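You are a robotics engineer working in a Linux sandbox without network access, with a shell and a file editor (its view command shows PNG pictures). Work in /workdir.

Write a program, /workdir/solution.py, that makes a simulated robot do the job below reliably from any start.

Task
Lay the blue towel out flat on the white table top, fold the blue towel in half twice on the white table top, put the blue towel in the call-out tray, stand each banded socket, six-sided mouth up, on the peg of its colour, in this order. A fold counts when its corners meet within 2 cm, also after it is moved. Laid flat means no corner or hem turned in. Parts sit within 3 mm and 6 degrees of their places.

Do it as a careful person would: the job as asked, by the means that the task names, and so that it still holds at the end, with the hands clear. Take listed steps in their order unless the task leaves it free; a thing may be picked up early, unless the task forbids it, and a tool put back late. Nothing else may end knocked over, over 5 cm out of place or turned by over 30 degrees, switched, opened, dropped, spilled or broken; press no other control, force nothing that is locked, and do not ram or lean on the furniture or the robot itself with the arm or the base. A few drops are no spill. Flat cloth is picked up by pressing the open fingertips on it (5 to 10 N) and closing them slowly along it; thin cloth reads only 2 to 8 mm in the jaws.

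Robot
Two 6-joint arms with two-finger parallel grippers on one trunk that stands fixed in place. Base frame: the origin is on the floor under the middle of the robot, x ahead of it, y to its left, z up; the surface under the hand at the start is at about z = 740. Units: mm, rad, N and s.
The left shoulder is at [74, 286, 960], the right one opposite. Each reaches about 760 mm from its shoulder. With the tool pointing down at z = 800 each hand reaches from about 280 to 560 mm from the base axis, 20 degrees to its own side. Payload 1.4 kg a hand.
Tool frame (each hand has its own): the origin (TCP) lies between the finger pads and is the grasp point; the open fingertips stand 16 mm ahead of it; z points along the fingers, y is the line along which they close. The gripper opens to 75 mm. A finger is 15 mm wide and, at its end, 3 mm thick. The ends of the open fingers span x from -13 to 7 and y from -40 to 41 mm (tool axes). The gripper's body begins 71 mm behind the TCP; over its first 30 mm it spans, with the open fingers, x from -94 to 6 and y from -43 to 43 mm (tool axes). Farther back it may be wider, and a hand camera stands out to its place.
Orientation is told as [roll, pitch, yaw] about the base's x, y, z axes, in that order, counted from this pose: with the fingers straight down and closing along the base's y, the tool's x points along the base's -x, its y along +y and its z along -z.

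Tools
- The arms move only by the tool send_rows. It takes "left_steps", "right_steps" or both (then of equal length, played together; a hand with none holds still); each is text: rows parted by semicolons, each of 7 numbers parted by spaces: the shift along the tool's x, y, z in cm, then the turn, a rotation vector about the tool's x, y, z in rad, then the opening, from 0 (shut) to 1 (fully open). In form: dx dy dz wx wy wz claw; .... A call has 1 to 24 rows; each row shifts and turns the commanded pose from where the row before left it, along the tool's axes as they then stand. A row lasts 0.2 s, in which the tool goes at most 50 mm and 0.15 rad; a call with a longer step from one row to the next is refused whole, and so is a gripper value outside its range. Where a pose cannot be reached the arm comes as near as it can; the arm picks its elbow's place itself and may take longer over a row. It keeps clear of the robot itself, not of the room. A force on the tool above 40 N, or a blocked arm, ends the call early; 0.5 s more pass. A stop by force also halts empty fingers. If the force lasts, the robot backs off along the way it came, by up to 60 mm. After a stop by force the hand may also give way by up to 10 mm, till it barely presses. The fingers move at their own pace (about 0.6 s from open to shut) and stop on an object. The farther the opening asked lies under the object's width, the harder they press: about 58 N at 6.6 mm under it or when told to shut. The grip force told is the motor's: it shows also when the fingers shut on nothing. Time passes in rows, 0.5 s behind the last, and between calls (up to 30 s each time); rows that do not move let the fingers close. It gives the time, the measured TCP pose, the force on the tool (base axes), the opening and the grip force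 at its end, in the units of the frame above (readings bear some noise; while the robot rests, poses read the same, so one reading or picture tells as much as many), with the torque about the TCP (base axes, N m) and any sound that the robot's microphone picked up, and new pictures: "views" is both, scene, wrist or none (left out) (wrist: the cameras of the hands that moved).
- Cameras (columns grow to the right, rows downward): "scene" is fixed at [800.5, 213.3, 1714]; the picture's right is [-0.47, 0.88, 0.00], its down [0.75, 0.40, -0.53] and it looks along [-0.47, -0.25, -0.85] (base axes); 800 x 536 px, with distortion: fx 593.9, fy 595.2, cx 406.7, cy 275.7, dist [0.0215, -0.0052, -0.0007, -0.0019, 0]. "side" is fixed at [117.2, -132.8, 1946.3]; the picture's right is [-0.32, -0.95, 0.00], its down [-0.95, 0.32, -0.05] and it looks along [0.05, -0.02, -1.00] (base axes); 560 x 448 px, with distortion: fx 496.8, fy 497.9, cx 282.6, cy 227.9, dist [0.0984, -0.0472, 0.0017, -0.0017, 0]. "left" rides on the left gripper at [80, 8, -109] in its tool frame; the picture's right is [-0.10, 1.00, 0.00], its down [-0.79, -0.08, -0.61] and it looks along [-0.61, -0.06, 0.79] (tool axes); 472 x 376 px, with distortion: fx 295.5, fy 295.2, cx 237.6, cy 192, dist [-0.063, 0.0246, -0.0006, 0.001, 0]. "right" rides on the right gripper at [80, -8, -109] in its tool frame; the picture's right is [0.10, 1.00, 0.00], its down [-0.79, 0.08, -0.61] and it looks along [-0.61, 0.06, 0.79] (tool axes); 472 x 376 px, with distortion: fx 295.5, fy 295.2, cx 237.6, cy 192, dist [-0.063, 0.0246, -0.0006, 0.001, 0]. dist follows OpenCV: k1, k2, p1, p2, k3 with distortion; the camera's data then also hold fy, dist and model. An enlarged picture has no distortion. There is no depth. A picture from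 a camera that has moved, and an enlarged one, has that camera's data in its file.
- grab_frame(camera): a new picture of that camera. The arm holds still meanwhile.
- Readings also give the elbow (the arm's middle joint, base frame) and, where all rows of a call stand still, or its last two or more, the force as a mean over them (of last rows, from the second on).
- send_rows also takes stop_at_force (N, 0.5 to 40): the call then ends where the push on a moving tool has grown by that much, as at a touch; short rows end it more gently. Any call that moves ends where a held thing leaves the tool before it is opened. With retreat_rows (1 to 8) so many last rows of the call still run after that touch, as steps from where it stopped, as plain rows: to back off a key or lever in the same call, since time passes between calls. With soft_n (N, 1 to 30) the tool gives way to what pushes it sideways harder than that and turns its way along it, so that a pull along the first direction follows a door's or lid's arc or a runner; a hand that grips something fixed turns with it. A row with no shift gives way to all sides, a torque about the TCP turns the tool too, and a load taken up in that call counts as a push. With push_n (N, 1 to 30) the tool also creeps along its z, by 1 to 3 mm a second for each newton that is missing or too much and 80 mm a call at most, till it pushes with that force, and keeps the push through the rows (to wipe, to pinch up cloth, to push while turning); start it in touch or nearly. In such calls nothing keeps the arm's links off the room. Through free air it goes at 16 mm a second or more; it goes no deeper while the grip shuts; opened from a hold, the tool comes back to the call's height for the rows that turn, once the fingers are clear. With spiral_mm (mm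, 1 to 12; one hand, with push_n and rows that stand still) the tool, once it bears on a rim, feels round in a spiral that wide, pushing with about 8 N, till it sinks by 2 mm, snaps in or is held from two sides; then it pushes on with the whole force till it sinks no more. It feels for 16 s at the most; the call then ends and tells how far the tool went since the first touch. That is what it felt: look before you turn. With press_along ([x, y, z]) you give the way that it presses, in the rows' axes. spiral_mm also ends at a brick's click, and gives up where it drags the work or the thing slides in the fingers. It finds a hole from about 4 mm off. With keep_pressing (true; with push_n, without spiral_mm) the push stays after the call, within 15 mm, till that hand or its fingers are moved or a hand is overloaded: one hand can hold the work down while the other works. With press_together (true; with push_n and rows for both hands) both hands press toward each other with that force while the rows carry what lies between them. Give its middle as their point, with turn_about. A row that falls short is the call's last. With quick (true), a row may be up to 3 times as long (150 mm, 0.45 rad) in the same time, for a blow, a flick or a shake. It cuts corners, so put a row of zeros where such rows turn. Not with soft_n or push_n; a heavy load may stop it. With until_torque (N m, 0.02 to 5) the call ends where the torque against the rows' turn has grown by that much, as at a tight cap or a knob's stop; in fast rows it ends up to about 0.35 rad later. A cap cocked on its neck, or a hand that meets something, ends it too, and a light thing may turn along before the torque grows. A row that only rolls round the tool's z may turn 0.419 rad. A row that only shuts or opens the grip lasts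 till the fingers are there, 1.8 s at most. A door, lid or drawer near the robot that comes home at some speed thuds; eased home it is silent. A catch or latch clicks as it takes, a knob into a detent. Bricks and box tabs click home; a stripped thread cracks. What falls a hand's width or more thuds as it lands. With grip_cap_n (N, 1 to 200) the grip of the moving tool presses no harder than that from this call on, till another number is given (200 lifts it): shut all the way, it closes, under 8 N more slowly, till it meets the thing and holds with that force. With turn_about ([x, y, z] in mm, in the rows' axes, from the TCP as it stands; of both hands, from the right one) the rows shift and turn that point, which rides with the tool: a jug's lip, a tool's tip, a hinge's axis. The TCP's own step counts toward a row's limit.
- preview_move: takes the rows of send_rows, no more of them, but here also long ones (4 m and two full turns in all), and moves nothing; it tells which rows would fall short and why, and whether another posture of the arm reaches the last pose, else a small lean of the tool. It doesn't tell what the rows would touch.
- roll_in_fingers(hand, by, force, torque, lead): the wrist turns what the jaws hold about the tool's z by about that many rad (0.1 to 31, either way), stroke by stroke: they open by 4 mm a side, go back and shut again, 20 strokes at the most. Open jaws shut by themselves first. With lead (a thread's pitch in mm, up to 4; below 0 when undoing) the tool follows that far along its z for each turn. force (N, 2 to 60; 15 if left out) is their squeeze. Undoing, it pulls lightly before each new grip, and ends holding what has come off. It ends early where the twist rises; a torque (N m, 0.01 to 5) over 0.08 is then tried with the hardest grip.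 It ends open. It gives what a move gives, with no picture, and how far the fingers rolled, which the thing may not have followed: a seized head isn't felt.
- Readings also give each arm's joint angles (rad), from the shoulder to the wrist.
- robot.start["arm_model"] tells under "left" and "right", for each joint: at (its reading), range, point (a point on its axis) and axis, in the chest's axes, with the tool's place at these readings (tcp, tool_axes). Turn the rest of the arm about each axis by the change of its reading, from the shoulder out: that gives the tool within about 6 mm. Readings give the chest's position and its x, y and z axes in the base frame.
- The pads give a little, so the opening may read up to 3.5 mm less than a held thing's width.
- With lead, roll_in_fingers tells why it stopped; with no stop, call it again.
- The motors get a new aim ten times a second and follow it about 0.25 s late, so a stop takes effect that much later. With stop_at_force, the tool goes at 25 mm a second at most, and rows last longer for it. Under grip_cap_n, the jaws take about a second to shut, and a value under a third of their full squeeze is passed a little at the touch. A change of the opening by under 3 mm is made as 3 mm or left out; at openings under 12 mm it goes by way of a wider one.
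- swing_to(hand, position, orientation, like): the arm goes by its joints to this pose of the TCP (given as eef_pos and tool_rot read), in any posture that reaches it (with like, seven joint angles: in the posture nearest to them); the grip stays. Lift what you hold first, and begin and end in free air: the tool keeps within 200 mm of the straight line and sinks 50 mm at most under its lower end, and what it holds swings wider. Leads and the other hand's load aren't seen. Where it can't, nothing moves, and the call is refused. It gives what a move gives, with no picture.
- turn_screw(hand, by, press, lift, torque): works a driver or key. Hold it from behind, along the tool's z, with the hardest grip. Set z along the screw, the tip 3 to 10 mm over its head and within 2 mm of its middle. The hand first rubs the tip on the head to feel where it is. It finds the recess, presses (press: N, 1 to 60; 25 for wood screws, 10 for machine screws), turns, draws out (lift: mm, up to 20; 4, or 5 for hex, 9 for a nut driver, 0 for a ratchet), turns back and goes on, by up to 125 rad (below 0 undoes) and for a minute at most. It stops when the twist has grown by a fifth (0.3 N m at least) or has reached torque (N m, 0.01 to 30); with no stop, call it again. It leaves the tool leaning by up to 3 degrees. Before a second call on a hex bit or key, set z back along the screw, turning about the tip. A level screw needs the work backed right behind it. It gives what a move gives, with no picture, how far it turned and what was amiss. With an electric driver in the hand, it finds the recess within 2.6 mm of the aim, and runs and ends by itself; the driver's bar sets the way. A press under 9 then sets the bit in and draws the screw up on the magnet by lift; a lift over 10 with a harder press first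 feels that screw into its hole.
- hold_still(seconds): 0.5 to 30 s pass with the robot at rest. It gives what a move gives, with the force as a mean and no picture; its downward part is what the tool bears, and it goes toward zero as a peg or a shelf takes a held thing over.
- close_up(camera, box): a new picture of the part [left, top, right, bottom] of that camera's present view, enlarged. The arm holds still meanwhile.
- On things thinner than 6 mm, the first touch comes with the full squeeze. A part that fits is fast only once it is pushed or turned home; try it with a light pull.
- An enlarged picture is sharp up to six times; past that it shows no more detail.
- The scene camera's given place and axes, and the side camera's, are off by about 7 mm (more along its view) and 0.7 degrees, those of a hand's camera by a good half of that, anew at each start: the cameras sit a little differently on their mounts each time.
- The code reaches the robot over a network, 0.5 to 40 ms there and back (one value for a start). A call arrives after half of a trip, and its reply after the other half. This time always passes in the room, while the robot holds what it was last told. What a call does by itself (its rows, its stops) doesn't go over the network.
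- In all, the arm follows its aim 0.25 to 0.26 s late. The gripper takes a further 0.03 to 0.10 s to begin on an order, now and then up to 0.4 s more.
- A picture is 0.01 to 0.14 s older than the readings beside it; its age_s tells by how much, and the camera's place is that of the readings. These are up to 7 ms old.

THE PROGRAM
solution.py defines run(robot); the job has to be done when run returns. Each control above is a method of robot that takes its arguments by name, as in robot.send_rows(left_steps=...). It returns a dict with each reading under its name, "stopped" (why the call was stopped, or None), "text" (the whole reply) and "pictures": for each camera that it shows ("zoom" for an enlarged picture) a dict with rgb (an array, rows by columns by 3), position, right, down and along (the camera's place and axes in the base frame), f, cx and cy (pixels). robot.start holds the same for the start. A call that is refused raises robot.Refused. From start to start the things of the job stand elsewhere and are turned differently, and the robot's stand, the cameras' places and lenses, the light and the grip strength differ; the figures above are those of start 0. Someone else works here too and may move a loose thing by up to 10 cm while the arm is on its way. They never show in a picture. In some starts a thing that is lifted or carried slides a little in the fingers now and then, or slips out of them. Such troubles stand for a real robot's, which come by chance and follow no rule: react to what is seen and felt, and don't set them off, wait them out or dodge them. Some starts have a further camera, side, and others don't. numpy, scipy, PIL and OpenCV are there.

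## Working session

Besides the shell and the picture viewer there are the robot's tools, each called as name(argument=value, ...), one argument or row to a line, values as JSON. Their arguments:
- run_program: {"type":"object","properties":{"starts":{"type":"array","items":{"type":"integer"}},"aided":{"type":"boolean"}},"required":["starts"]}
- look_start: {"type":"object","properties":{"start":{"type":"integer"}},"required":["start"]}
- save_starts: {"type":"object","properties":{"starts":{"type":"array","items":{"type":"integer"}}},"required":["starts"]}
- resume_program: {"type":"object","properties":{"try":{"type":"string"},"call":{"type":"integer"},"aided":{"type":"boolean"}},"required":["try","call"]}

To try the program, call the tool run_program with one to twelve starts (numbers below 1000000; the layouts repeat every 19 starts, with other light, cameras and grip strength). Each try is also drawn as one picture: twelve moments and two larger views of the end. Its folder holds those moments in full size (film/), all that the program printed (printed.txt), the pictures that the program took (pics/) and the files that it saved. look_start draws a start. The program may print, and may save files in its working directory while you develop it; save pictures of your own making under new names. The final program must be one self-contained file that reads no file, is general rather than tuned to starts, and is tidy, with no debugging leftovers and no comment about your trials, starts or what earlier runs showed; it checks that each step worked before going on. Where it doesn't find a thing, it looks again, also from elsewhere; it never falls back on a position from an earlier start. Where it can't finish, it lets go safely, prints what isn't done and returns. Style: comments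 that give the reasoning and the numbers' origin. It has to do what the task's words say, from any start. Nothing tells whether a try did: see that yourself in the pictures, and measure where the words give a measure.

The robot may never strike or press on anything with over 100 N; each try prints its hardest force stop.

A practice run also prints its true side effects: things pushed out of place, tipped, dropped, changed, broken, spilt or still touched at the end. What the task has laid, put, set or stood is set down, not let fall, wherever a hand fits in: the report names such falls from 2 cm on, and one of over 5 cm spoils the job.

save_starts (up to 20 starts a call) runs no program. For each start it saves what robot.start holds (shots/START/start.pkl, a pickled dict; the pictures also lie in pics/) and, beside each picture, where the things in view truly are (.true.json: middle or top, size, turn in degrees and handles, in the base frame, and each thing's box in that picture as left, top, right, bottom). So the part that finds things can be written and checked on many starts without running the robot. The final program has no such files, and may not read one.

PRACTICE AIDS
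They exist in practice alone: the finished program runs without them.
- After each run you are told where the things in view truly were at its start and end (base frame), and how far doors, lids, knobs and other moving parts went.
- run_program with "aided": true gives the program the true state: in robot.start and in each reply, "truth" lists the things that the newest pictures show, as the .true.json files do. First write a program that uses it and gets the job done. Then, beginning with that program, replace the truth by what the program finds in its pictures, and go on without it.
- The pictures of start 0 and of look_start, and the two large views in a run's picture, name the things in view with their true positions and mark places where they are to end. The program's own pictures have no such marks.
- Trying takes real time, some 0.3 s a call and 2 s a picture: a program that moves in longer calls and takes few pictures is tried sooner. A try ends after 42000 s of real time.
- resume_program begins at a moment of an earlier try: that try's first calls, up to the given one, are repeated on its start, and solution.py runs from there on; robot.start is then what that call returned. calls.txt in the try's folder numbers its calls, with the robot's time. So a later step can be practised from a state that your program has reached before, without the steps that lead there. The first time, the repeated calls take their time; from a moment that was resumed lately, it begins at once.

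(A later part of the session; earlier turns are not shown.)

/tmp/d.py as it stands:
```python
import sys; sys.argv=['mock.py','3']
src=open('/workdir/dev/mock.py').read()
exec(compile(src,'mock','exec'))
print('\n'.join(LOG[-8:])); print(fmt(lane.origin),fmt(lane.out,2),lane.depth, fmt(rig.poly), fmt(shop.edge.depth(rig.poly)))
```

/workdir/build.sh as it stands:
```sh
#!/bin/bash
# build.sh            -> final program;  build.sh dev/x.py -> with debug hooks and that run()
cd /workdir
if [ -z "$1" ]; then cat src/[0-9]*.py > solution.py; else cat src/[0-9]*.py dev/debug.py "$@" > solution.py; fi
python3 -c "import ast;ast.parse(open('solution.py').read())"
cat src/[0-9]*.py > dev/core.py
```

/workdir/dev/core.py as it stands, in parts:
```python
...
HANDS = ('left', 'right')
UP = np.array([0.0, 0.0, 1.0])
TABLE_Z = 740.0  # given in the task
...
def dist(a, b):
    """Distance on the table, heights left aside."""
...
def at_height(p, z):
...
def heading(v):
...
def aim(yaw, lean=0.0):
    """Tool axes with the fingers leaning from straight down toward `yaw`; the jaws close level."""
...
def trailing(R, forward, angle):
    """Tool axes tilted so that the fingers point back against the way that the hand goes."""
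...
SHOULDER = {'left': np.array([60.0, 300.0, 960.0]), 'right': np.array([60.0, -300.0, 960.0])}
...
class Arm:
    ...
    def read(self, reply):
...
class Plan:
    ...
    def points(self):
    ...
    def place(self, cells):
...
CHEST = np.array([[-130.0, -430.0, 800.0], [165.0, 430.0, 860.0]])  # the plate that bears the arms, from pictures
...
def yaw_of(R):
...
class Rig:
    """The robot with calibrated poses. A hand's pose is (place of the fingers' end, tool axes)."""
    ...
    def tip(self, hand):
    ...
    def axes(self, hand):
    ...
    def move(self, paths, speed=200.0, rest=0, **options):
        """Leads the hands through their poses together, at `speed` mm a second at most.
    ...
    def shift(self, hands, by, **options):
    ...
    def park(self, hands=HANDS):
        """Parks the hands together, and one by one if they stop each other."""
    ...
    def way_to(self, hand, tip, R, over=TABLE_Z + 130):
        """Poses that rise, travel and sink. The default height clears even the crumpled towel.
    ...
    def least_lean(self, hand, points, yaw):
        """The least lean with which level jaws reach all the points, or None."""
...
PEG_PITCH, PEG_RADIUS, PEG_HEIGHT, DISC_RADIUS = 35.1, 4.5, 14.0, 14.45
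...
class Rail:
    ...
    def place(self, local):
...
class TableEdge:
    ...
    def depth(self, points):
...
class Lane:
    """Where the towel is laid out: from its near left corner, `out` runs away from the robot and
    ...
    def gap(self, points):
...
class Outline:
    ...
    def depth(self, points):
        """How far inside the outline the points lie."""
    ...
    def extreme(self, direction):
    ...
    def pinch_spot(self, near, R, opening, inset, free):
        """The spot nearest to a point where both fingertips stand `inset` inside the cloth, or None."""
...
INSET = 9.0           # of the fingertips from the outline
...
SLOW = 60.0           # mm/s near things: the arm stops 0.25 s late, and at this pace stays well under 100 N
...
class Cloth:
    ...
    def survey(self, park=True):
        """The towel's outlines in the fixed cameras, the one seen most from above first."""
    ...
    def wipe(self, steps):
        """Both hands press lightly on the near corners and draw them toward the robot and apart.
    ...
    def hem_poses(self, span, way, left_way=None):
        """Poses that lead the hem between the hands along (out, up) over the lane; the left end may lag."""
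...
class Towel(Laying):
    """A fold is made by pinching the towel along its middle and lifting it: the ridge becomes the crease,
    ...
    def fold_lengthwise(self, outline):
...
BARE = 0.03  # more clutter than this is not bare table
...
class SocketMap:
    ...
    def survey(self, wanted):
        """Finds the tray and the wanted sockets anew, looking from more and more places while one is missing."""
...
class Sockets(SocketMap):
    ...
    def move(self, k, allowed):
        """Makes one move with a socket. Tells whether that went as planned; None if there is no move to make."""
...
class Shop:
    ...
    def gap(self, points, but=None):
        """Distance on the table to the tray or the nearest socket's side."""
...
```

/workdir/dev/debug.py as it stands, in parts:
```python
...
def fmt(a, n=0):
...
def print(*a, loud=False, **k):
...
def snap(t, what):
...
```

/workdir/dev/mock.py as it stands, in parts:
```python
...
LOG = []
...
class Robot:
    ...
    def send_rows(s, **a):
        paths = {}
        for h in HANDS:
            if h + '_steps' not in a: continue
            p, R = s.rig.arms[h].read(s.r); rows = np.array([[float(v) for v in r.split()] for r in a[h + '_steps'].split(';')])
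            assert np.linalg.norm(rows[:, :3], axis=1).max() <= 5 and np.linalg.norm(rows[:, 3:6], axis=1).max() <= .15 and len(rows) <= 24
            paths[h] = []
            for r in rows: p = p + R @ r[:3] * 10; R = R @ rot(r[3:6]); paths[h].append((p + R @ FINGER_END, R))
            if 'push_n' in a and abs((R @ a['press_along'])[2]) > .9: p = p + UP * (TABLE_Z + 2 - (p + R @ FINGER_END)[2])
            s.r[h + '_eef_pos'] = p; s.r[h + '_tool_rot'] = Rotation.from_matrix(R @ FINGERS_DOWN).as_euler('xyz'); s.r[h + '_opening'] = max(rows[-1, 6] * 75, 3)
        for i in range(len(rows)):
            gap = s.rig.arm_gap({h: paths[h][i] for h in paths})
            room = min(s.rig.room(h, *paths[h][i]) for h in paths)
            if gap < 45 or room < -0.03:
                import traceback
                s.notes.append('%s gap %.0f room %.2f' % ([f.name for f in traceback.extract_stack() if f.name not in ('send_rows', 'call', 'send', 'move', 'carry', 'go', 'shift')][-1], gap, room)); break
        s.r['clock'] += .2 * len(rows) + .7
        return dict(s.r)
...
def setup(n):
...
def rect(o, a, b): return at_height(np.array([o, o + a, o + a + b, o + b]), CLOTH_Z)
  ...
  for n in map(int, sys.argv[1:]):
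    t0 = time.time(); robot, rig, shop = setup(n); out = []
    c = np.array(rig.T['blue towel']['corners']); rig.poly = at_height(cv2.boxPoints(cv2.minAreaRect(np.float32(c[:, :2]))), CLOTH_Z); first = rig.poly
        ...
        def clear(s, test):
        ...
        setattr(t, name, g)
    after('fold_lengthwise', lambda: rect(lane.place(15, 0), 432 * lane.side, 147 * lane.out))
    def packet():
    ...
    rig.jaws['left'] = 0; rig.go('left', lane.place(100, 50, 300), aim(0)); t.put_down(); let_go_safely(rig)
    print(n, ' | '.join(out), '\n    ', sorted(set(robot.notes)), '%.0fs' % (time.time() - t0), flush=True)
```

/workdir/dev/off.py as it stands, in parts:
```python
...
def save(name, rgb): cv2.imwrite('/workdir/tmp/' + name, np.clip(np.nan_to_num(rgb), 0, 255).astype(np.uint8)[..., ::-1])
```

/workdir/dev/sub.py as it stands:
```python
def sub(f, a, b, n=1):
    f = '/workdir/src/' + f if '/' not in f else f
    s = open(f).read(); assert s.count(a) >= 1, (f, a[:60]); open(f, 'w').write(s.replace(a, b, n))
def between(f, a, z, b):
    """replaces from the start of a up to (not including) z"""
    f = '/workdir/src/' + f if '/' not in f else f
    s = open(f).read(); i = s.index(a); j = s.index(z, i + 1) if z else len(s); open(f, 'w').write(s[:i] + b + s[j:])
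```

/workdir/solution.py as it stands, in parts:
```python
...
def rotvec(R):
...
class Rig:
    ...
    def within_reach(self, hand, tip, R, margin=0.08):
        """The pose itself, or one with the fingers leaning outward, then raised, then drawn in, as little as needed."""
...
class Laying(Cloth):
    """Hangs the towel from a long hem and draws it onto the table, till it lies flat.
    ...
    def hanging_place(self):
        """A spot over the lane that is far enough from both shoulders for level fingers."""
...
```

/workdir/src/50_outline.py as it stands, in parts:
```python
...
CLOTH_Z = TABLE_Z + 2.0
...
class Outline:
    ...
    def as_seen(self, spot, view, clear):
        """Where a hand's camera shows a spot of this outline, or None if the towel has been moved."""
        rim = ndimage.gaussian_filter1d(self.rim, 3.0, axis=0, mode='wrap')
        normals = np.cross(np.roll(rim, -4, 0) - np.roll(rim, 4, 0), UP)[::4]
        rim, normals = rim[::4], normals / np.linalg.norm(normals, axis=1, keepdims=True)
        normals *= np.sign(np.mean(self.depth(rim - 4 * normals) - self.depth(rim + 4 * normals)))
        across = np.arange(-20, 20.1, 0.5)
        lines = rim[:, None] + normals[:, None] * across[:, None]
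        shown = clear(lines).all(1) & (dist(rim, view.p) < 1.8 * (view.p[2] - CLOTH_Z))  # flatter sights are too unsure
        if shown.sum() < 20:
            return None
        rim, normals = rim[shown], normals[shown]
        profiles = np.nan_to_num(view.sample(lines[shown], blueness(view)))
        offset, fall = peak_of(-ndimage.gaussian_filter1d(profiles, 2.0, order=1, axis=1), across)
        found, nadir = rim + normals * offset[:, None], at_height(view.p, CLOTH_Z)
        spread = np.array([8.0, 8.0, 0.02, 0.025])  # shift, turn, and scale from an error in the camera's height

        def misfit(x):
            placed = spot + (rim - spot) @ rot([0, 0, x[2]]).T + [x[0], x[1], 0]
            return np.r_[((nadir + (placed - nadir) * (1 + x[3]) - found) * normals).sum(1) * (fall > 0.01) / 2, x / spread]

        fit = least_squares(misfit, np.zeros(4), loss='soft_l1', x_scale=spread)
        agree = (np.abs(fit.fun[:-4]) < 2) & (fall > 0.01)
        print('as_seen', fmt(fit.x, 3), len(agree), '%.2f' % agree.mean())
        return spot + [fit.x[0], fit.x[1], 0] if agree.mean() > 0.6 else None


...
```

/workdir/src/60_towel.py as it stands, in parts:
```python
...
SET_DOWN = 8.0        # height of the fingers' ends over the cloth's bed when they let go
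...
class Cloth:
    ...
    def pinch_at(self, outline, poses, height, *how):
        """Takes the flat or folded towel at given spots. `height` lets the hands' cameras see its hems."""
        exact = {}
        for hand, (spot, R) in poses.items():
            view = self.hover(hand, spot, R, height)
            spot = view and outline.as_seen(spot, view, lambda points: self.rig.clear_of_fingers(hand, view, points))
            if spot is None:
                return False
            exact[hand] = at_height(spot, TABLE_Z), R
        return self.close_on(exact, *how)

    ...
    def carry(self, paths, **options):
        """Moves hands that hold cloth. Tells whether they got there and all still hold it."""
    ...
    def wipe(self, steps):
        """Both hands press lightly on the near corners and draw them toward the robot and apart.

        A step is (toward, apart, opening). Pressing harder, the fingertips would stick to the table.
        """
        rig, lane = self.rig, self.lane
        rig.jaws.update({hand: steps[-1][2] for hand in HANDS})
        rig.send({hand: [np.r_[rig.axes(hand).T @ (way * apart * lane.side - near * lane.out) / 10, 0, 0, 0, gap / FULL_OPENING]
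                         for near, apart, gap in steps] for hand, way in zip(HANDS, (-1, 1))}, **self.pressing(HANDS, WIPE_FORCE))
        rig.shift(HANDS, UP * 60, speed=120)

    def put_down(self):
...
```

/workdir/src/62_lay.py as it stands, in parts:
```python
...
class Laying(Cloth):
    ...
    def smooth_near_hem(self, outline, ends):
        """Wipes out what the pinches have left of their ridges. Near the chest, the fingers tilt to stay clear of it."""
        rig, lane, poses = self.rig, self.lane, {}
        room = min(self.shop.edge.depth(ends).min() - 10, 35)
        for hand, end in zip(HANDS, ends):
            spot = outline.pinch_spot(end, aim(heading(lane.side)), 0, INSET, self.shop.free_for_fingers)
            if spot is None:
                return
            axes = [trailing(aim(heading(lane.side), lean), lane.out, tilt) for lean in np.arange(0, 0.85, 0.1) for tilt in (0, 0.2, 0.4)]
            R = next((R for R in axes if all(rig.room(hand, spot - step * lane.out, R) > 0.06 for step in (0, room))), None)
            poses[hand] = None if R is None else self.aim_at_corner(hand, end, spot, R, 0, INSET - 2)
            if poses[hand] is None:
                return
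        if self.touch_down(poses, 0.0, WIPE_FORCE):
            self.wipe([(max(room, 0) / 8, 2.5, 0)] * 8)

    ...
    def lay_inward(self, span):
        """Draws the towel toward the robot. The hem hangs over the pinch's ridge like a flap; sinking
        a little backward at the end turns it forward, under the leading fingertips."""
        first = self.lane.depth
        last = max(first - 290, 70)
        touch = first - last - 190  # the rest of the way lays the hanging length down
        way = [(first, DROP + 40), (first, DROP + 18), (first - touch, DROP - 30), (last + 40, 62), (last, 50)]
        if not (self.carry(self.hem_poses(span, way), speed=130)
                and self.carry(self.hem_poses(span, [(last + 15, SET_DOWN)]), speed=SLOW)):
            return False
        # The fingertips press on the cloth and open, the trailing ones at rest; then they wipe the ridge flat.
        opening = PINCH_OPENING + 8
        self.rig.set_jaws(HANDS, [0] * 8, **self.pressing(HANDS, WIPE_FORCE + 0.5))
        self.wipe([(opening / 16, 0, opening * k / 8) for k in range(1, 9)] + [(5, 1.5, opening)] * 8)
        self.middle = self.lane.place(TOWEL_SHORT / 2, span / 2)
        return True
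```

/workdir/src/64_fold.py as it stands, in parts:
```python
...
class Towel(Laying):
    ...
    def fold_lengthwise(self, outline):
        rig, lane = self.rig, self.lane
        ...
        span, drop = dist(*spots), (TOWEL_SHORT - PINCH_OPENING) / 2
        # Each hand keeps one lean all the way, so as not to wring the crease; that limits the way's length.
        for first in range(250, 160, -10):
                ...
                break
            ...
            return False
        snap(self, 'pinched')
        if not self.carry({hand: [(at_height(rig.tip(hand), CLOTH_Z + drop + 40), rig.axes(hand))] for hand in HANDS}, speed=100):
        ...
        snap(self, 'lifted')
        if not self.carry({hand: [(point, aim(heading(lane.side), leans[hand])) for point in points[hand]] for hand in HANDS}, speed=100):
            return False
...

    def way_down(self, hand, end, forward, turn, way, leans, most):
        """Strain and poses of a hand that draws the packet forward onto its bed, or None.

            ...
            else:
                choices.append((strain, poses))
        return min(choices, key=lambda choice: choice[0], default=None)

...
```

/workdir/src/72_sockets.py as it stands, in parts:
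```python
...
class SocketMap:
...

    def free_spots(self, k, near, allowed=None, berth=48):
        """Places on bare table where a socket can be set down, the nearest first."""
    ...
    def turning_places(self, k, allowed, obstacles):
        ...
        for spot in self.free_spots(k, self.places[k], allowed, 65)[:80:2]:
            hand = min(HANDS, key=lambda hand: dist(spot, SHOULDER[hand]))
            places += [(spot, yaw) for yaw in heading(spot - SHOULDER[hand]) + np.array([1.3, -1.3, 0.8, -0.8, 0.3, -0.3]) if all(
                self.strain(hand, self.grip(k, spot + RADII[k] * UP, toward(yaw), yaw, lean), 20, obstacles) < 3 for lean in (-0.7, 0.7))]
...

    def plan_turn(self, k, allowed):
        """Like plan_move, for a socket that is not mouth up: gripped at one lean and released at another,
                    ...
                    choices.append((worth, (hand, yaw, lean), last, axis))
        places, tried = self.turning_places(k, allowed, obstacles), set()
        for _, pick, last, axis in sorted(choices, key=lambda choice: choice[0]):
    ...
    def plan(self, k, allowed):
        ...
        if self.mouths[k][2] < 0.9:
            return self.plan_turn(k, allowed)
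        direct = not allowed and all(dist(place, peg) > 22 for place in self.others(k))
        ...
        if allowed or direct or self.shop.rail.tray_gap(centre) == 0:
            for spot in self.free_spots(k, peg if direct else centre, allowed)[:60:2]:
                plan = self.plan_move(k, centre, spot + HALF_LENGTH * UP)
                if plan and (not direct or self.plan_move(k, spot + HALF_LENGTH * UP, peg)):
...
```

View /workdir/tmp/a.png

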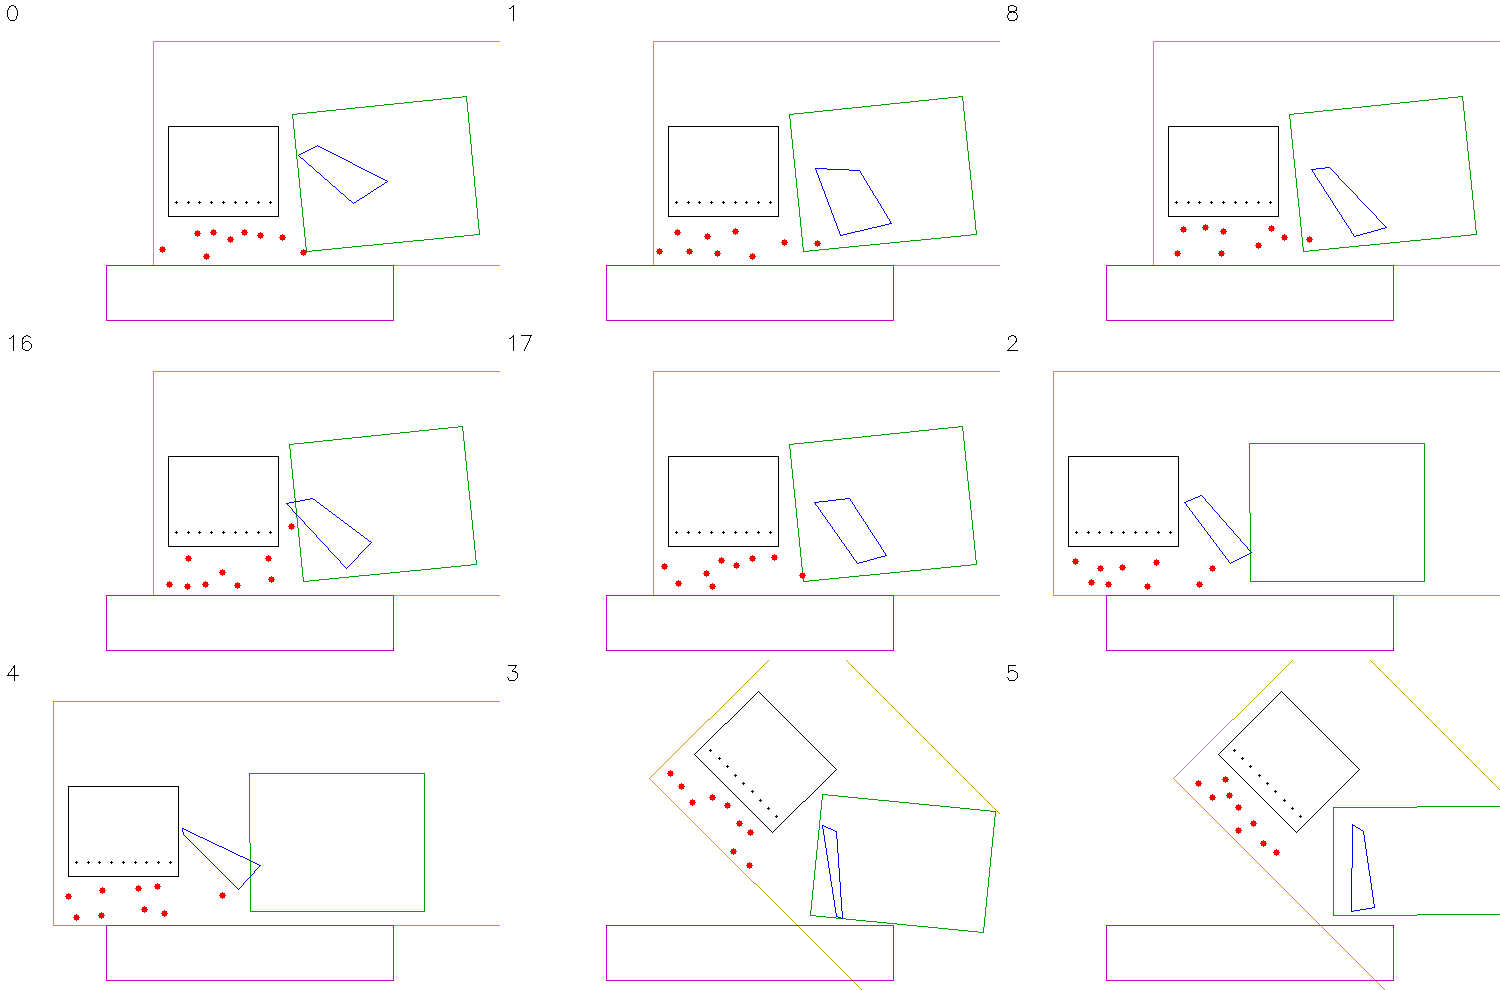

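```bash
cd /workdir/dev && python3 - <<'EOF'
from sub import *
between('72_sockets.py', "    def free_spots(", "            hand = min(HANDS, key=lambda hand: dist(spot, SHOULDER[hand]))\n            places +=", '''    def free_spots(self, k, near, allowed=None, berth=PEG_PITCH):
        """Places on bare table where a socket can be set down, the near and roomy ones first."""
        shop = self.shop
        spots = at_height(shop.rail.place([(x, y, 0) for x in range(-220, 200, 15) for y in range(-520, 200, 15)]), TABLE_Z)
        clutter = np.fmin.reduce([sight.clutter(spots) for sight in self.sights])
        room = np.min([shop.edge.depth(spots), shop.gap(spots, k) + 14, spots[:, 0] - CHEST[1, 0]], 0)
        order = np.argsort(dist(spots, near) + 10 * np.maximum(berth + 15 - room, 0))
        return [spots[i] for i in order if room[i] > berth and not clutter[i] > 2 * BARE and (allowed is None or allowed(spots[i]))]

    def turning_places(self, k, obstacles):
        """Spots and yaws at which a hand is free to lean both ways."""
        places = []
        for spot in self.free_spots(k, self.places[k], berth=62)[:200:5]:
''')
sub('72_sockets.py', "def plan_turn(self, k, allowed):", "def plan_turn(self, k):")
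sub('72_sockets.py', "self.turning_places(k, allowed, obstacles)", "self.turning_places(k, obstacles)")
sub('72_sockets.py', "self.plan_turn(k, allowed)", "self.plan_turn(k)")
sub('72_sockets.py', """            for spot in self.free_spots(k, peg if direct else centre, allowed)[:60:2]:
""", """            spots = self.free_spots(k, peg if direct else centre, allowed)[:150]
            for spot in spots[::len(spots) // 30 + 1]:
""")
EOF
cd .. && ./build.sh dev/p32.py && cd dev && cp /tmp/d.py d1.py && python3 d1.py | tail -10 | cut -c1-250
```

```text
3 plan 3s | any 19 | low 30 | hem 32 | out 9 | near 27 | in 16 | wipe 0 | thwise FAIL 9 | STOP 
     ['take_lowest_corner gap 215 room -0.88', 'take_lowest_corner gap 251 room -0.32'] 6s
way onto table 1.9000000000000006 [[341,-655,982],[341,-500,912],[341,-345,892],[341,-265,787],[341,-225,758]] [0.3,0.2,0.2,0.5,0.5]
lowest [374,-198,1010]
span 480
span 394
span 398.88691647802585
flat? short by [-4,-3,-4,-4] area 1.029 blunt [3,1,1,2]
fold1 200 {'left': np.float64(0.8), 'right': np.float64(0.0)}
[195,-180,742] [1.0,-0.1,0.0] 364.0 [[210,-181,742],[167,-611,742],[313,-626,742],[356,-196,742]] [62,335,449,175]
```

```bash
cd /workdir/dev && cat > d3.py <<'EOF'
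from mock import *
ims=[]
for n in (3,5):
    robot, rig, shop = setup(n); rig.park(); lane = shop.lane = Lane(shop.rail, shop.edge, shop.sockets.values()); t = Towel(shop)
    rig.poly = rect(lane.place(25, 0), 432 * lane.side, 294 * lane.out); o = t.survey()[0]; ends = [o.extreme(-lane.out + w * lane.side) for w in (-1, 1)]
    for hand, end in zip(HANDS, ends):
        spot = o.pinch_spot(end, aim(heading(lane.side)), 0, INSET, shop.free_for_fingers); print(n, hand, fmt(spot))
        for tilt in (0, .2, .4, .6): print('   ', tilt, ' '.join('%5.2f/%5.2f' % tuple(rig.room(hand, spot - s * lane.out, trailing(aim(heading(lane.side), lean), lane.out, tilt)) for s in (0, 35)) for lean in np.arange(0, 1.01, .2)))
    hv = t.hover
    def hover(*a):
        v = hv(*a); print('hover', a[0], v is not None, fmt(rig.tip(a[0])), v and fmt(v.p)); ims.append(v.rgb); return v
    t.hover = hover; print(t.fold_lengthwise(o), LOG[-3:])
save('a.png', np.hstack(ims))
EOF
python3 d3.py | cut -c1-220
```

```text
3 left [227,-198,742]
    0 -0.47/-0.37  0.12/ 0.00  0.14/ 0.00  0.17/ 0.00  0.09/ 0.00 -0.21/-0.21
    0.2 -0.65/-0.52 -0.28/ 0.00  0.25/ 0.02  0.25/ 0.04  0.04/ 0.03 -0.25/-0.25
    0.4 -0.85/-0.70 -0.48/-0.33  0.27/ 0.01  0.27/ 0.00 -0.01/-0.01 -0.29/-0.29
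    0.6 -1.08/-0.91 -0.71/-0.53 -0.33/ 0.13  0.19/ 0.13 -0.06/-0.06 -0.31/-0.31
3 right [187,-598,742]
    0  0.67/ 0.63  0.42/ 0.37  0.24/ 0.16  0.16/ 0.01  0.09/ 0.09 -0.21/-0.21
    0.2  0.76/ 0.65  0.56/ 0.40  0.38/ 0.18  0.28/ 0.02  0.04/ 0.04 -0.25/-0.25
    0.4  0.63/ 0.65  0.62/ 0.48  0.52/ 0.25  0.27/ 0.06 -0.01/-0.01 -0.29/-0.29
    0.6  0.42/ 0.50  0.47/ 0.47  0.41/ 0.36  0.19/ 0.18 -0.06/-0.06 -0.31/-0.31
hover left True [374,-114,840] [396,32,867]
False ['way onto table 1.9000000000000006 [[341,-655,982],[341,-500,912],[341,-345,892],[341,-265,787],[341,-225,758]] [0.3,0.2,0.2,0.5,0.5]', "fold1 200 {'left': np.float64(0.8), 'right': np.float64(0.0)}"]
5 left [229,-265,742]
    0 -1.04/-0.97 -0.61/-0.53  0.03/ 0.00  0.21/ 0.00  0.09/ 0.00 -0.21/-0.21
    0.2 -1.19/-1.08 -0.75/-0.65 -0.34/-0.09  0.25/ 0.00  0.04/ 0.00 -0.25/-0.25
    0.4 -1.36/-1.23 -0.92/-0.79 -0.49/-0.37  0.27/ 0.00 -0.01/-0.01 -0.29/-0.29
    0.6 -1.56/-1.40 -1.11/-0.95 -0.67/-0.51 -0.12/ 0.12 -0.06/-0.06 -0.31/-0.31
5 right [231,-669,742]
    0  0.73/ 0.77  0.85/ 0.85  0.67/ 0.67  0.39/ 0.39  0.09/ 0.09 -0.21/-0.21
    0.2  0.57/ 0.64  0.75/ 0.75  0.61/ 0.61  0.33/ 0.33  0.04/ 0.04 -0.25/-0.25
    0.4  0.37/ 0.47  0.62/ 0.62  0.53/ 0.53  0.27/ 0.27 -0.01/-0.01 -0.29/-0.29
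    0.6  0.10/ 0.26  0.46/ 0.47  0.41/ 0.41  0.19/ 0.19 -0.06/-0.06 -0.31/-0.31
False ['way onto table 1.9000000000000006 [[341,-655,982],[341,-500,912],[341,-345,892],[341,-265,787],[341,-225,758]] [0.3,0.2,0.2,0.5,0.5]', "fold1 200 {'left': np.float64(0.8), 'right': np.float64(0.0)}", 'way onto ta
```

```bash
cd /workdir/dev && cat > d3.py <<'EOF'
from mock import *
for n in (3,5):
    robot, rig, shop = setup(n); lane = shop.lane = Lane(shop.rail, shop.edge, shop.sockets.values()); print(n, fmt(lane.origin), fmt(lane.out, 2), lane.depth)
    for out in (165, 200, 230):
      for inset in (22, 45):
        print('  out', out, 'inset', inset, ' | '.join(' '.join('%5.2f' % rig.room('left', lane.place(out, inset), aim(heading(lane.side) + dy, lean)) for lean in (.6, .7, .8, .85)) for dy in (0, .15, .3)))
EOF
python3 d3.py | cut -c1-220; grep -h "RES flat" -B3 ../runs/05*/log.txt | grep "towel \[" | tail -8 | cut -c1-100
```

```text
3 [195,-180,742] [1.0,-0.1,0.0] 364.0
  out 165 inset 22  0.39  0.24  0.09  0.01 |  0.39  0.24  0.09  0.01 |  0.39  0.24  0.09  0.01
  out 165 inset 45  0.15  0.24  0.09  0.01 |  0.29  0.24  0.09  0.01 |  0.38  0.24  0.09  0.01
  out 200 inset 22 -0.02 -0.07 -0.22 -0.30 |  0.20  0.24  0.09  0.01 |  0.32  0.24  0.09  0.01
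  out 200 inset 45 -0.36  0.04 -0.02 -0.11 | -0.28  0.24  0.09  0.01 | -0.01  0.24  0.09  0.01
  out 230 inset 22 -0.40 -0.26 -0.22 -0.30 | -0.31 -0.07 -0.22 -0.30 | -0.16  0.24  0.09  0.01
  out 230 inset 45 -0.53 -0.38 -0.22 -0.30 | -0.44 -0.29 -0.22 -0.30 | -0.38  0.03  0.09  0.01
5 [195,-250,742] [1.0,0.0,0.0] 324.0
  out 165 inset 22 -0.35  0.11 -0.02 -0.11 | -0.30  0.14 -0.02 -0.11 | -0.26  0.24  0.09  0.01
  out 165 inset 45 -0.51 -0.34  0.09  0.01 | -0.45 -0.28  0.09  0.01 | -0.42 -0.07  0.09  0.01
  out 200 inset 22 -0.51 -0.35 -0.02 -0.11 | -0.45 -0.28 -0.02 -0.11 | -0.40 -0.01 -0.02 -0.11
  out 200 inset 45 -0.67 -0.50 -0.35 -0.30 | -0.60 -0.43 -0.27  0.01 | -0.56 -0.38  0.03  0.01
  out 230 inset 22 -0.66 -0.50 -0.35 -0.30 | -0.59 -0.41 -0.26 -0.30 | -0.54 -0.36 -0.02 -0.11
  out 230 inset 45 -0.82 -0.65 -0.49 -0.42 | -0.75 -0.57 -0.40 -0.33 | -0.70 -0.51 -0.34 -0.27
     towel [[528,-570,741],[235,-576,741],[220,-146,741],[513,-137,741]] 0.99 top 747.0 apart ['293'
     towel [[528,-570,741],[235,-576,741],[220,-146,741],[513,-137,741]] 0.99 top 747.0 apart ['293'
     towel [[528,-570,741],[235,-576,741],[220,-146,741],[513,-137,741]] 0.99 top 747.0 apart ['293'
     towel [[528,-570,741],[235,-576,741],[220,-146,741],[513,-137,741]] 0.99 top 747.0 apart ['293'
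     towel [[528,-570,741],[235,-576,741],[220,-146,741],[513,-137,741]] 0.99 top 747.0 apart ['293'
     towel [[528,-570,741],[235,-576,741],[220,-146,741],[513,-137,741]] 0.99 top 747.0 apart ['293'
     towel [[528,-570,741],[235,-576,741],[220,-146,741],[513,-137,741]] 0.99 top 747.0 apart ['293'
     towel [[528,-570,741],[235,-576,741],[220,-146,741],[513,-137,741]] 0.99 top 747.0 apart ['293'
```

```bash
cd /workdir/dev && python3 - <<'EOF'
from sub import *
between('64_fold.py', "        # Each hand keeps one lean all the way", "        snap(self, 'pinched')", '''        way = [(210, drop + 35, 0), (210, drop + 16, 0), (130, drop - 18, 0), (20, 22, 0), (0, SET_DOWN, 0)]
        grips, paths = {}, {}
        for hand, spot, side in zip(HANDS, spots, (inset, inset + span)):
            for askew in (0, 0.15, -0.15, 0.3, -0.3):
                # A hand keeps one lean all the way, so as not to wring the crease.
                yaw = heading(along) + askew
                leans = [lean for lean in np.arange(-0.3, 0.81, 0.05) if all(rig.room(hand, spot + up * UP, aim(yaw, lean)) > 0.06 for up in (0, 90))]
                found = self.way_down(hand, lane.place(40, side), -lane.out, np.pi / 2 + askew, way, leans, 0.9)
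                if found:
                    grips[hand], paths[hand] = (spot, aim(yaw, found[2])), found[1]
                    print('fold1', hand, askew, '%.2f %.2f' % (found[2], found[0] - 3 * abs(found[2])))
                    break
            else:
                return False
        if not self.pinch_at(outline, grips, 100):
            return False
''')
sub('64_fold.py', "self.carry({hand: [(point, aim(heading(lane.side), leans[hand])) for point in points[hand]] for hand in HANDS}, speed=100)", "self.carry(paths, speed=100)")
sub('64_fold.py', "choices.append((strain, poses))", "choices.append((strain, poses, lean))")
sub('64_fold.py', '"""Strain and poses of a hand', '"""Strain, poses and lean of a hand')
sub('60_towel.py', "view = self.hover(hand, spot, R, height)\n", "view = self.hover(hand, spot, R, height / R[2, 2] ** 2)  # a leaning camera sees the table only far ahead\n")
sub('50_outline.py', "< 1.8 * (view.p[2] - CLOTH_Z)", "< 2 * (view.p[2] - CLOTH_Z)")
sub('62_lay.py', "for tilt in (0, 0.2, 0.4)]", "for tilt in (0, 0.2, 0.4, 0.6)]")
s = open('mock.py').read()
s = s.replace("room < -0.03", "room < 0.015").replace("'%s gap %.0f room %.2f' % (", "'%s gap %.0f room %.2f %s' % (").replace(", gap, room)); break", ", gap, room, ''.join(h[0] + fmt(paths[h][i][0]) for h in paths if s.rig.room(h, *paths[h][i]) == room))); break")
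open('mock.py', 'w').write(s)
EOF
cd .. && ./build.sh dev/p32.py && cd dev && cat > d1.py <<'EOF'
import mock, sys
src = open('/workdir/dev/mock.py').read().replace("sorted(set(robot.notes))", "sorted(set(robot.notes)), [l for l in LOG if l.startswith(('fold1', 'as_seen'))]").replace("t0 = time.time(); robot", "LOG.clear(); t0 = time.time(); robot")
exec(compile(src, 'mock', 'exec'))
EOF
python3 d1.py 0 2 3 5 | cut -c1-900
```

```text
0 red+94 | yel+85 | plan 4s | any 14 | low 29 | hem 32 | out 9 | near 27 | in 16 | wipe 24 | thwise 34 | across 30 | n_tray 33 
     ['take_lowest_corner gap 191 room -1.00 l[233,-141,1028]', 'take_lowest_corner gap 253 room 0.01 l[263,-110,1032]', 'wipe gap 179 room 0.01 l[204,-166,785]'] ['fold1 left 0 0.50 0.60', 'fold1 right 0 -0.00 0.40', 'as_seen [0.038,-3.374,0.001,-0.01] 139 1.00', 'as_seen [-0.139,0.329,-0.001,-0.009] 63 1.00', 'as_seen [-0.823,-0.341,-0.0,-0.005] 127 1.00', 'as_seen [1.0,1.371,0.001,-0.013] 77 1.00'] 10s
2 pin+48 | plan 2s | any 16 | low 31 | hem 32 | out 9 | near 27 | in 16 | wipe 24 | thwise 34 | across 30 | n_tray 37 
     ['take_lowest_corner gap 223 room -0.79 l[258,-101,1027]', 'take_lowest_corner gap 259 room -0.25 l[268,-78,1031]'] ['fold1 left 0 -0.00 0.50', 'fold1 right 0 -0.00 0.00', 'as_seen [-0.276,-2.296,-0.0,-0.009] 103 1.00', 'as_seen [0.068,0.208,0.004,-0.01] 66 1.00', 'as_seen [-0.601,-0.151,0.0,-0.006] 124 1.00', 'as_seen [-0.781,-1.716,-0.002,-0.012] 57 1.00'] 7s
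3 plan 3s | any 19 | low 30 | hem 32 | out 9 | near 27 | in 16 | wipe 24 | thwise 35 | across 30 | n_tray 31 
     ['let_go gap 150 room 0.01 l[254,-203,827]', 'let_go gap 155 room 0.00 l[210,-208,777]', 'park gap 619 room 0.01 r[560,-225,920]', 'take_lowest_corner gap 215 room -0.88 l[232,-110,1027]', 'take_lowest_corner gap 251 room -0.32 l[243,-88,1031]', 'wipe gap 130 room 0.00 l[217,-188,763]', 'wipe gap 135 room 0.00 l[227,-193,741]', 'wipe gap 196 room 0.00 l[195,-175,785]'] ['fold1 left 0 0.70 0.60', 'fold1 right 0 -0.00 0.10', 'as_seen [-0.283,-3.667,-0.001,-0.008] 136 1.00', 'as_seen [-0.33,0.442,-0.002,-0.011] 66 1.00', 'as_seen [-1.12,-0.261,-0.001,-0.006] 127 1.00', 'as_seen [0.137,-1.708,0.001,-0.014] 58 1.00'] 8s
5 plan 3s | any 14 | low 30 | hem 30 | out 9 | near 27 | in 14 | wipe 24 | thwise 35 | across 30 | n_tray 32 
     ['let_go gap 122 room 0.00 l[212,-277,779]', 'take_lowest_corner gap 180 room -0.97 l[237,-156,1028]', 'take_lowest_corner gap 243 room -0.03 l[267,-125,1032]', 'wipe gap 100 room 0.00 l[213,-257,766]', 'wipe gap 114 room 0.00 l[229,-262,742]', 'wipe gap 180 room 0.00 l[194,-246,785]'] ['fold1 left 0 0.75 1.10', 'fold1 right 0 -0.00 0.80', 'as_seen [-0.356,-3.855,0.001,-0.008] 129 1.00', 'as_seen [-0.217,0.511,0.002,-0.012] 67 1.00', 'as_seen [-1.219,-0.65,-0.0,-0.005] 125 1.00', 'as_seen [1.21,1.662,0.0,-0.015] 76 1.00'] 10s
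```

```bash
cd /workdir && ls runs/051_start12 | grep -v '^v[0-9]' | tr '\n' ' '; grep -h -B9 '^lowest' runs/05[0-8]_start{17,3,12}/log.txt 2>/dev/null | grep -v "^--" | cut -c1-110 | tail -24
```

```text
calls.txt film.png log.txt printed.txt solution.py state.pkl views.pkl   #235 t483 r6 l [262,-77,1103] F[-2,2,0] o75.0 g0 
  #237 t486 r11 l [138,-145,1099] F[0,5,-2] o75.0 g0 
  #239 t488 r6 l [269,-153,1197] F[-2,3,-1] o75.0 g0 
lowest [398,-147,1159]
  #38 t67 r8 r [415,-101,737] F[2,0,8] o47.8 g0 
  #39 t75 r10 r [413,-100,736] F[-1,-1,10] o3.4 g60 
  #40 t76 r2 r [415,-101,758] F[6,2,-2] o3.2 g60 
  #41 t81 r23 r [373,-196,1499] F[-1,0,-7] o3.2 g60 
  #42 t86 r24 l [276,54,1034] F[0,1,1] o75.0 g0 
  #43 t87 r3 l [255,-10,1048] F[0,1,-2] o75.0 g0 
  #45 t89 r7 l [321,-41,1100] F[-1,1,1] o75.0 g0 
  #47 t92 r11 l [166,-128,1099] F[1,3,-2] o75.0 g0 
  #49 t94 r5 l [252,-118,1069] F[0,1,2] o75.0 g0 
lowest [299,-193,1080]
  #233 t471 r8 r [243,-27,738] F[0,-1,8] o47.7 g0 
  #234 t474 r10 r [239,-28,738] F[2,1,9] o2.0 g60 
  #235 t474 r2 r [242,-27,759] F[2,4,-2] o2.0 g60 
  #236 t480 r24 r [369,-197,1499] F[0,-2,-4] o2.0 g61 
  #237 t485 r24 l [275,54,1034] F[1,0,2] o75.0 g0 
  #238 t486 r3 l [255,-9,1046] F[-1,2,-1] o75.0 g0 
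  #240 t488 r7 l [386,-4,1083] F[-2,1,-1] o75.0 g0 
  #242 t491 r11 l [210,-99,1077] F[0,2,-1] o75.0 g0 
  #244 t494 r6 l [352,-155,1071] F[0,1,1] o75.0 g0 
lowest [399,-231,1083]
```

```bash
cd /workdir && grep -c "mast" runs/051_start12/solution.py runs/058_start*/solution.py; grep -n "for turn, back in" runs/051_start12/solution.py runs/058_start*/solution.py | cut -c1-200 | head -3; cd dev; cat > d3.py <<'EOF'
from mock import *
for n in (0,2,3,5):
    robot, rig, shop = setup(n); lane = shop.lane = Lane(shop.rail, shop.edge, shop.sockets.values()); t = Laying(shop); p = t.hanging_place(); yaw = heading(p - SHOULDER['left']); low = at_height(p, 1010)
    for turn, back in ((0, 220), (-0.6, 190), (0.5, 190), (0.3, 170), (0, 90)):
        R = aim(yaw + turn, 1.5 if back > 100 else 1.6); tip = low - back * R[:, 2]; q = rig.within_reach('left', tip, R, 0.0)
        print(n, turn, fmt(tip), 'room %.2f' % rig.room('left', tip, R), '->', fmt(q[0] - tip), 'turned %.2f' % np.linalg.norm(rotvec(R.T @ q[1])), 'room %.2f' % rig.room('left', *q), 'wrist', fmt(q[0] - 257 * q[1][:, 2]))
EOF
python3 d3.py
```

```text
runs/051_start12/solution.py:0
runs/058_start12/solution.py:2
runs/051_start12/solution.py:1254:            for turn, back in ((0, 220), (-0.6, 190), (0.5, 190), (0, 90)):
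runs/058_start12/solution.py:1257:            for turn, back in ((0, 220), (-0.6, 190), (0.5, 190), (0, 90)):
0 0 [261,-44,1026] room 0.38 -> [0,0,0] turned 0.00 room 0.38 wrist [132,177,1044]
0 -0.6 [386,-45,1023] room 0.36 -> [0,0,0] turned 0.00 room 0.36 wrist [404,211,1042]
0 0.5 [210,-136,1023] room -1.19 -> [0,0,0] turned 0.00 room -1.19 wrist [-10,-4,1042]
0 0.3 [247,-119,1022] room -0.51 -> [-41,91,0] turned 0.00 room 0.16 wrist [17,145,1040]
0 0 [327,-156,1007] room 0.50 -> [0,0,0] turned 0.00 room 0.50 wrist [197,66,1000]
2 0 [277,-2,1026] room 0.30 -> [0,0,0] turned 0.00 room 0.30 wrist [127,206,1044]
2 -0.6 [401,9,1023] room 0.31 -> [0,0,0] turned 0.00 room 0.31 wrist [395,266,1042]
2 0.5 [234,-98,1023] room -1.17 -> [0,0,0] turned 0.00 room -1.17 wrist [3,13,1042]
2 0.3 [270,-78,1022] room -0.29 -> [-49,87,0] turned 0.00 room 0.28 wrist [17,164,1040]
2 0 [352,-107,1007] room 0.47 -> [0,0,0] turned 0.00 room 0.47 wrist [203,102,1000]
3 0 [257,-12,1026] room 0.30 -> [0,0,0] turned 0.00 room 0.30 wrist [120,204,1044]
3 -0.6 [381,-9,1023] room 0.31 -> [0,0,0] turned 0.00 room 0.31 wrist [391,248,1042]
3 0.5 [209,-106,1023] room -1.06 -> [0,0,0] turned 0.00 room -1.06 wrist [-15,19,1042]
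3 0.3 [245,-88,1022] room -0.36 -> [-43,90,0] turned 0.00 room 0.27 wrist [7,169,1040]
3 0 [326,-122,1007] room 0.47 -> [0,0,0] turned 0.00 room 0.47 wrist [189,95,1000]
5 0 [266,-60,1026] room 0.43 -> [0,0,0] turned 0.00 room 0.43 wrist [139,163,1044]
5 -0.6 [390,-61,1023] room 0.38 -> [0,0,0] turned 0.00 room 0.38 wrist [411,194,1042]
5 0.5 [213,-151,1023] room -1.13 -> [0,0,0] turned 0.00 room -1.13 wrist [-5,-17,1042]
5 0.3 [251,-134,1022] room -0.55 -> [-40,92,0] turned 0.00 room 0.04 wrist [23,132,1040]
5 0 [330,-172,1007] room 0.52 -> [0,0,0] turned 0.00 room 0.52 wrist [203,51,1000]
```

```bash
cd /workdir/dev && python3 - <<'EOF'
from sub import *
sub('62_lay.py', """            for turn, back in ((0, 220), (-0.6, 190), (0.5, 190), (0, 90)):
                R = aim(yaw + turn, 1.5 if back > 100 else 1.6 + max(lowest[2] - 1020, 0) / 550)
                rig.move({'left': rig.way_to('left', lowest - back * R[:, 2], R)}, speed=240, rest=2)
""", """            for turn, back in ((0, 220), (-0.6, 190), (0.5, 190), (0, 90)):
                lean = 1.5 if back > 100 else 1.6 + max(lowest[2] - 1020, 0) / 550
                R = aim(yaw + (-0.1 if turn > 0 else turn), lean)  # facing it from the right, the wrist would meet the post
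                rig.move({'left': rig.way_to('left', lowest - back * aim(yaw + turn, lean)[:, 2], R)}, speed=240, rest=1)
""")
sub('62_lay.py', "last = max(first - 290, 70)", "last = max(first - 290, 90)  # the near hem ends 90 mm nearer than this")
sub('62_lay.py', """        if not (self.carry(self.hem_poses(span, way), speed=130)
                and self.carry(self.hem_poses(span, [(last + 15, SET_DOWN)]), speed=SLOW)):
            return False
""", """        if not self.carry(self.hem_poses(span, way), speed=130):
            return False
        down = self.hem_poses(span, [(last + 15, SET_DOWN)])
        for hand, [(tip, R)] in down.items():  # level jaws keep the gripper's body off the chest
            lean = self.rig.least_lean(hand, [tip, tip - 60 * self.lane.out], yaw_of(R))
            down[hand] = [(tip, R if lean is None else aim(yaw_of(R), lean))]
        if not self.carry(down, speed=SLOW):
            return False
""")
sub('62_lay.py', "        room = min(self.shop.edge.depth(ends).min() - 10, 35)\n", "        room = np.clip(min(self.shop.edge.depth(ends).min() - 10, ((ends - lane.origin) @ lane.out).min() + 12), 0, 35)\n")
sub('62_lay.py', "self.wipe([(max(room, 0) / 8, 2.5, 0)] * 8)", "self.wipe([(room / 8, 2.5, 0)] * 8)")
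sub('64_fold.py', "way = [(210, drop + 35, 0), (210, drop + 16, 0), (130, drop - 18, 0),", "way = [(200, drop + 35, 0), (200, drop + 16, 0), (120, drop - 18, 0),")
sub('64_fold.py', "lane.place(40, side), -lane.out", "lane.place(52, side), -lane.out")
EOF
cd .. && ./build.sh dev/p32.py && cd dev && sed -i 's/lane.place(25, 0)/lane.place(max(lane.depth - 380, 0), 0)/; s/lane.place(15, 0), 432/lane.place(27, 0), 432/' mock.py && (python3 mock.py 0 1 8 16 17 3 5 7 9 > /tmp/m1.txt & python3 mock.py 2 4 6 11 12 14 15 18 10 13 > /tmp/m2.txt; wait; cat /tmp/m1.txt /tmp/m2.txt | sed 's/ | /|/g; s/take_lowest_corner/tlc/g' | cut -c1-260)
```

```text
0 red+94|yel+85|plan 5s|any 14|low 28|hem 32|out 9|near 27|in 16|wipe 24|thwise 34|across 30|n_tray 33 
     [] 10s
1 blu+37|ora+187|plan 5s|any 14|low 29|hem 32|out 9|near 27|in 16|wipe 24|thwise 34|across 30|n_tray 33 
     [] 9s
8 blu+99|pur+116|plan 5s|any 14|low 28|hem 32|out 9|near 27|in 16|wipe 24|thwise 34|across 30|n_tray 33 
     [] 10s
16 red+157|plan 5s|any 14|low 28|hem 32|out 9|near 27|in 16|wipe 24|thwise 34|across 30|n_tray 33 
     [] 9s
17 pur+92|plan 5s|any 14|low 28|hem 32|out 9|near 27|in 16|wipe 24|thwise 34|across 30|n_tray 33 
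     [] 9s
3 plan 3s|any 19|low 28|hem 32|out 9|near 27|in 15|wipe 24|thwise 34|across 30|n_tray 31 
     ['let_go gap 150 room 0.01 l[254,-203,827]', 'park gap 619 room 0.01 r[560,-225,920]', 'wipe gap 194 room 0.00 l[193,-175,785]'] 7s
5 plan 3s|any 14|low 29|hem 30|out 9|near 27|in 14|wipe 24|thwise 35|across 30|n_tray 32 
     ['wipe gap 175 room 0.00 l[194,-245,785]'] 8s
7 plan 2s|any 14|low 28|hem 32|out 9|near 27|in 15|wipe 0|thwise 34|across 30|n_tray 31 
     ['let_go gap 150 room 0.01 l[254,-203,827]', 'park gap 619 room 0.01 r[560,-225,920]'] 7s
9 plan 2s|any 14|low 28|hem 32|out 9|near 27|in 15|wipe 24|thwise 34|across 30|n_tray 31 
     ['let_go gap 150 room 0.01 l[254,-203,827]', 'park gap 619 room 0.01 r[560,-225,920]', 'wipe gap 195 room 0.00 l[194,-176,785]'] 7s
2 pin+48|plan 2s|any 16|low 29|hem 32|out 9|near 27|in 16|wipe 24|thwise 34|across 30|n_tray 37 
     [] 7s
4 ora+96|plan 2s|any 15|low 29|hem 32|out 9|near 27|in 16|wipe 24|thwise 34|across 30|n_tray 37 
     [] 7s
6 bla+41|plan 2s|any 16|low 30|hem 32|out 9|near 27|in 16|wipe 24|thwise 34|across 30|n_tray 37 
     [] 7s
11 plan 2s|any 16|low 29|hem 32|out 9|near 27|in 16|wipe 24|thwise 34|across 30|n_tray 37 
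     [] 7s
12 plan 2s|any 15|low 26|hem 32|out 9|near 27|in 16|wipe 24|thwise 34|across 30|n_tray 37 
     [] 7s
14 plan 3s|any 15|low 28|hem 32|out 9|near 27|in 16|wipe 24|thwise 34|across 30|n_tray 37 
     [] 7s
15 pur+118|plan 2s|any 15|low 29|hem 32|out 9|near 27|in 16|wipe 24|thwise 34|across 30|n_tray 37 
     [] 7s
18 plan 2s|any 15|low 28|hem 32|out 9|near 27|in 16|wipe 24|thwise 34|across 30|n_tray 37 
     ['wipe gap 252 room 0.00 l[214,3,766]'] 7s
10 plan 3s|any 14|low 28|hem 32|out 9|near 27|in 15|wipe 24|thwise 34|across 30|n_tray 31 
     ['fold_lengthwise gap 229 room 0.01 l[340,-220,914]', 'let_go gap 150 room 0.01 l[254,-203,827]', 'park gap 619 room 0.01 r[560,-225,920]', 'wipe gap 188 room 0.00 l[194,-174,785]'] 7s
13 plan 2s|any 14|low 28|hem 32|out 9|near 27|in 15|wipe 24|thwise 34|across 30|n_tray 31 
     ['let_go gap 150 room 0.01 l[254,-203,827]', 'park gap 619 room 0.01 r[560,-225,920]', 'wipe gap 194 room 0.00 l[193,-176,785]'] 7s
```

```bash
cd /workdir/dev && python3 - <<'EOF'
from sub import *
sub('60_towel.py', """        rig.shift(HANDS, UP * 60, speed=120)
""", """        rig.move({hand: [(rig.tip(hand) + by, rig.axes(hand)) for by in (20 * UP, 60 * UP + 20 * lane.out)] for hand in HANDS}, speed=120)
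""")
EOF
cd .. && ./build.sh dev/p32.py && cd dev && python3 mock.py 5 | cut -c1-200
```

```text
5 plan 3s | any 14 | low 29 | hem 30 | out 9 | near 27 | in 14 | wipe 24 | thwise 35 | across 30 | n_tray 32 
     [] 8s
```

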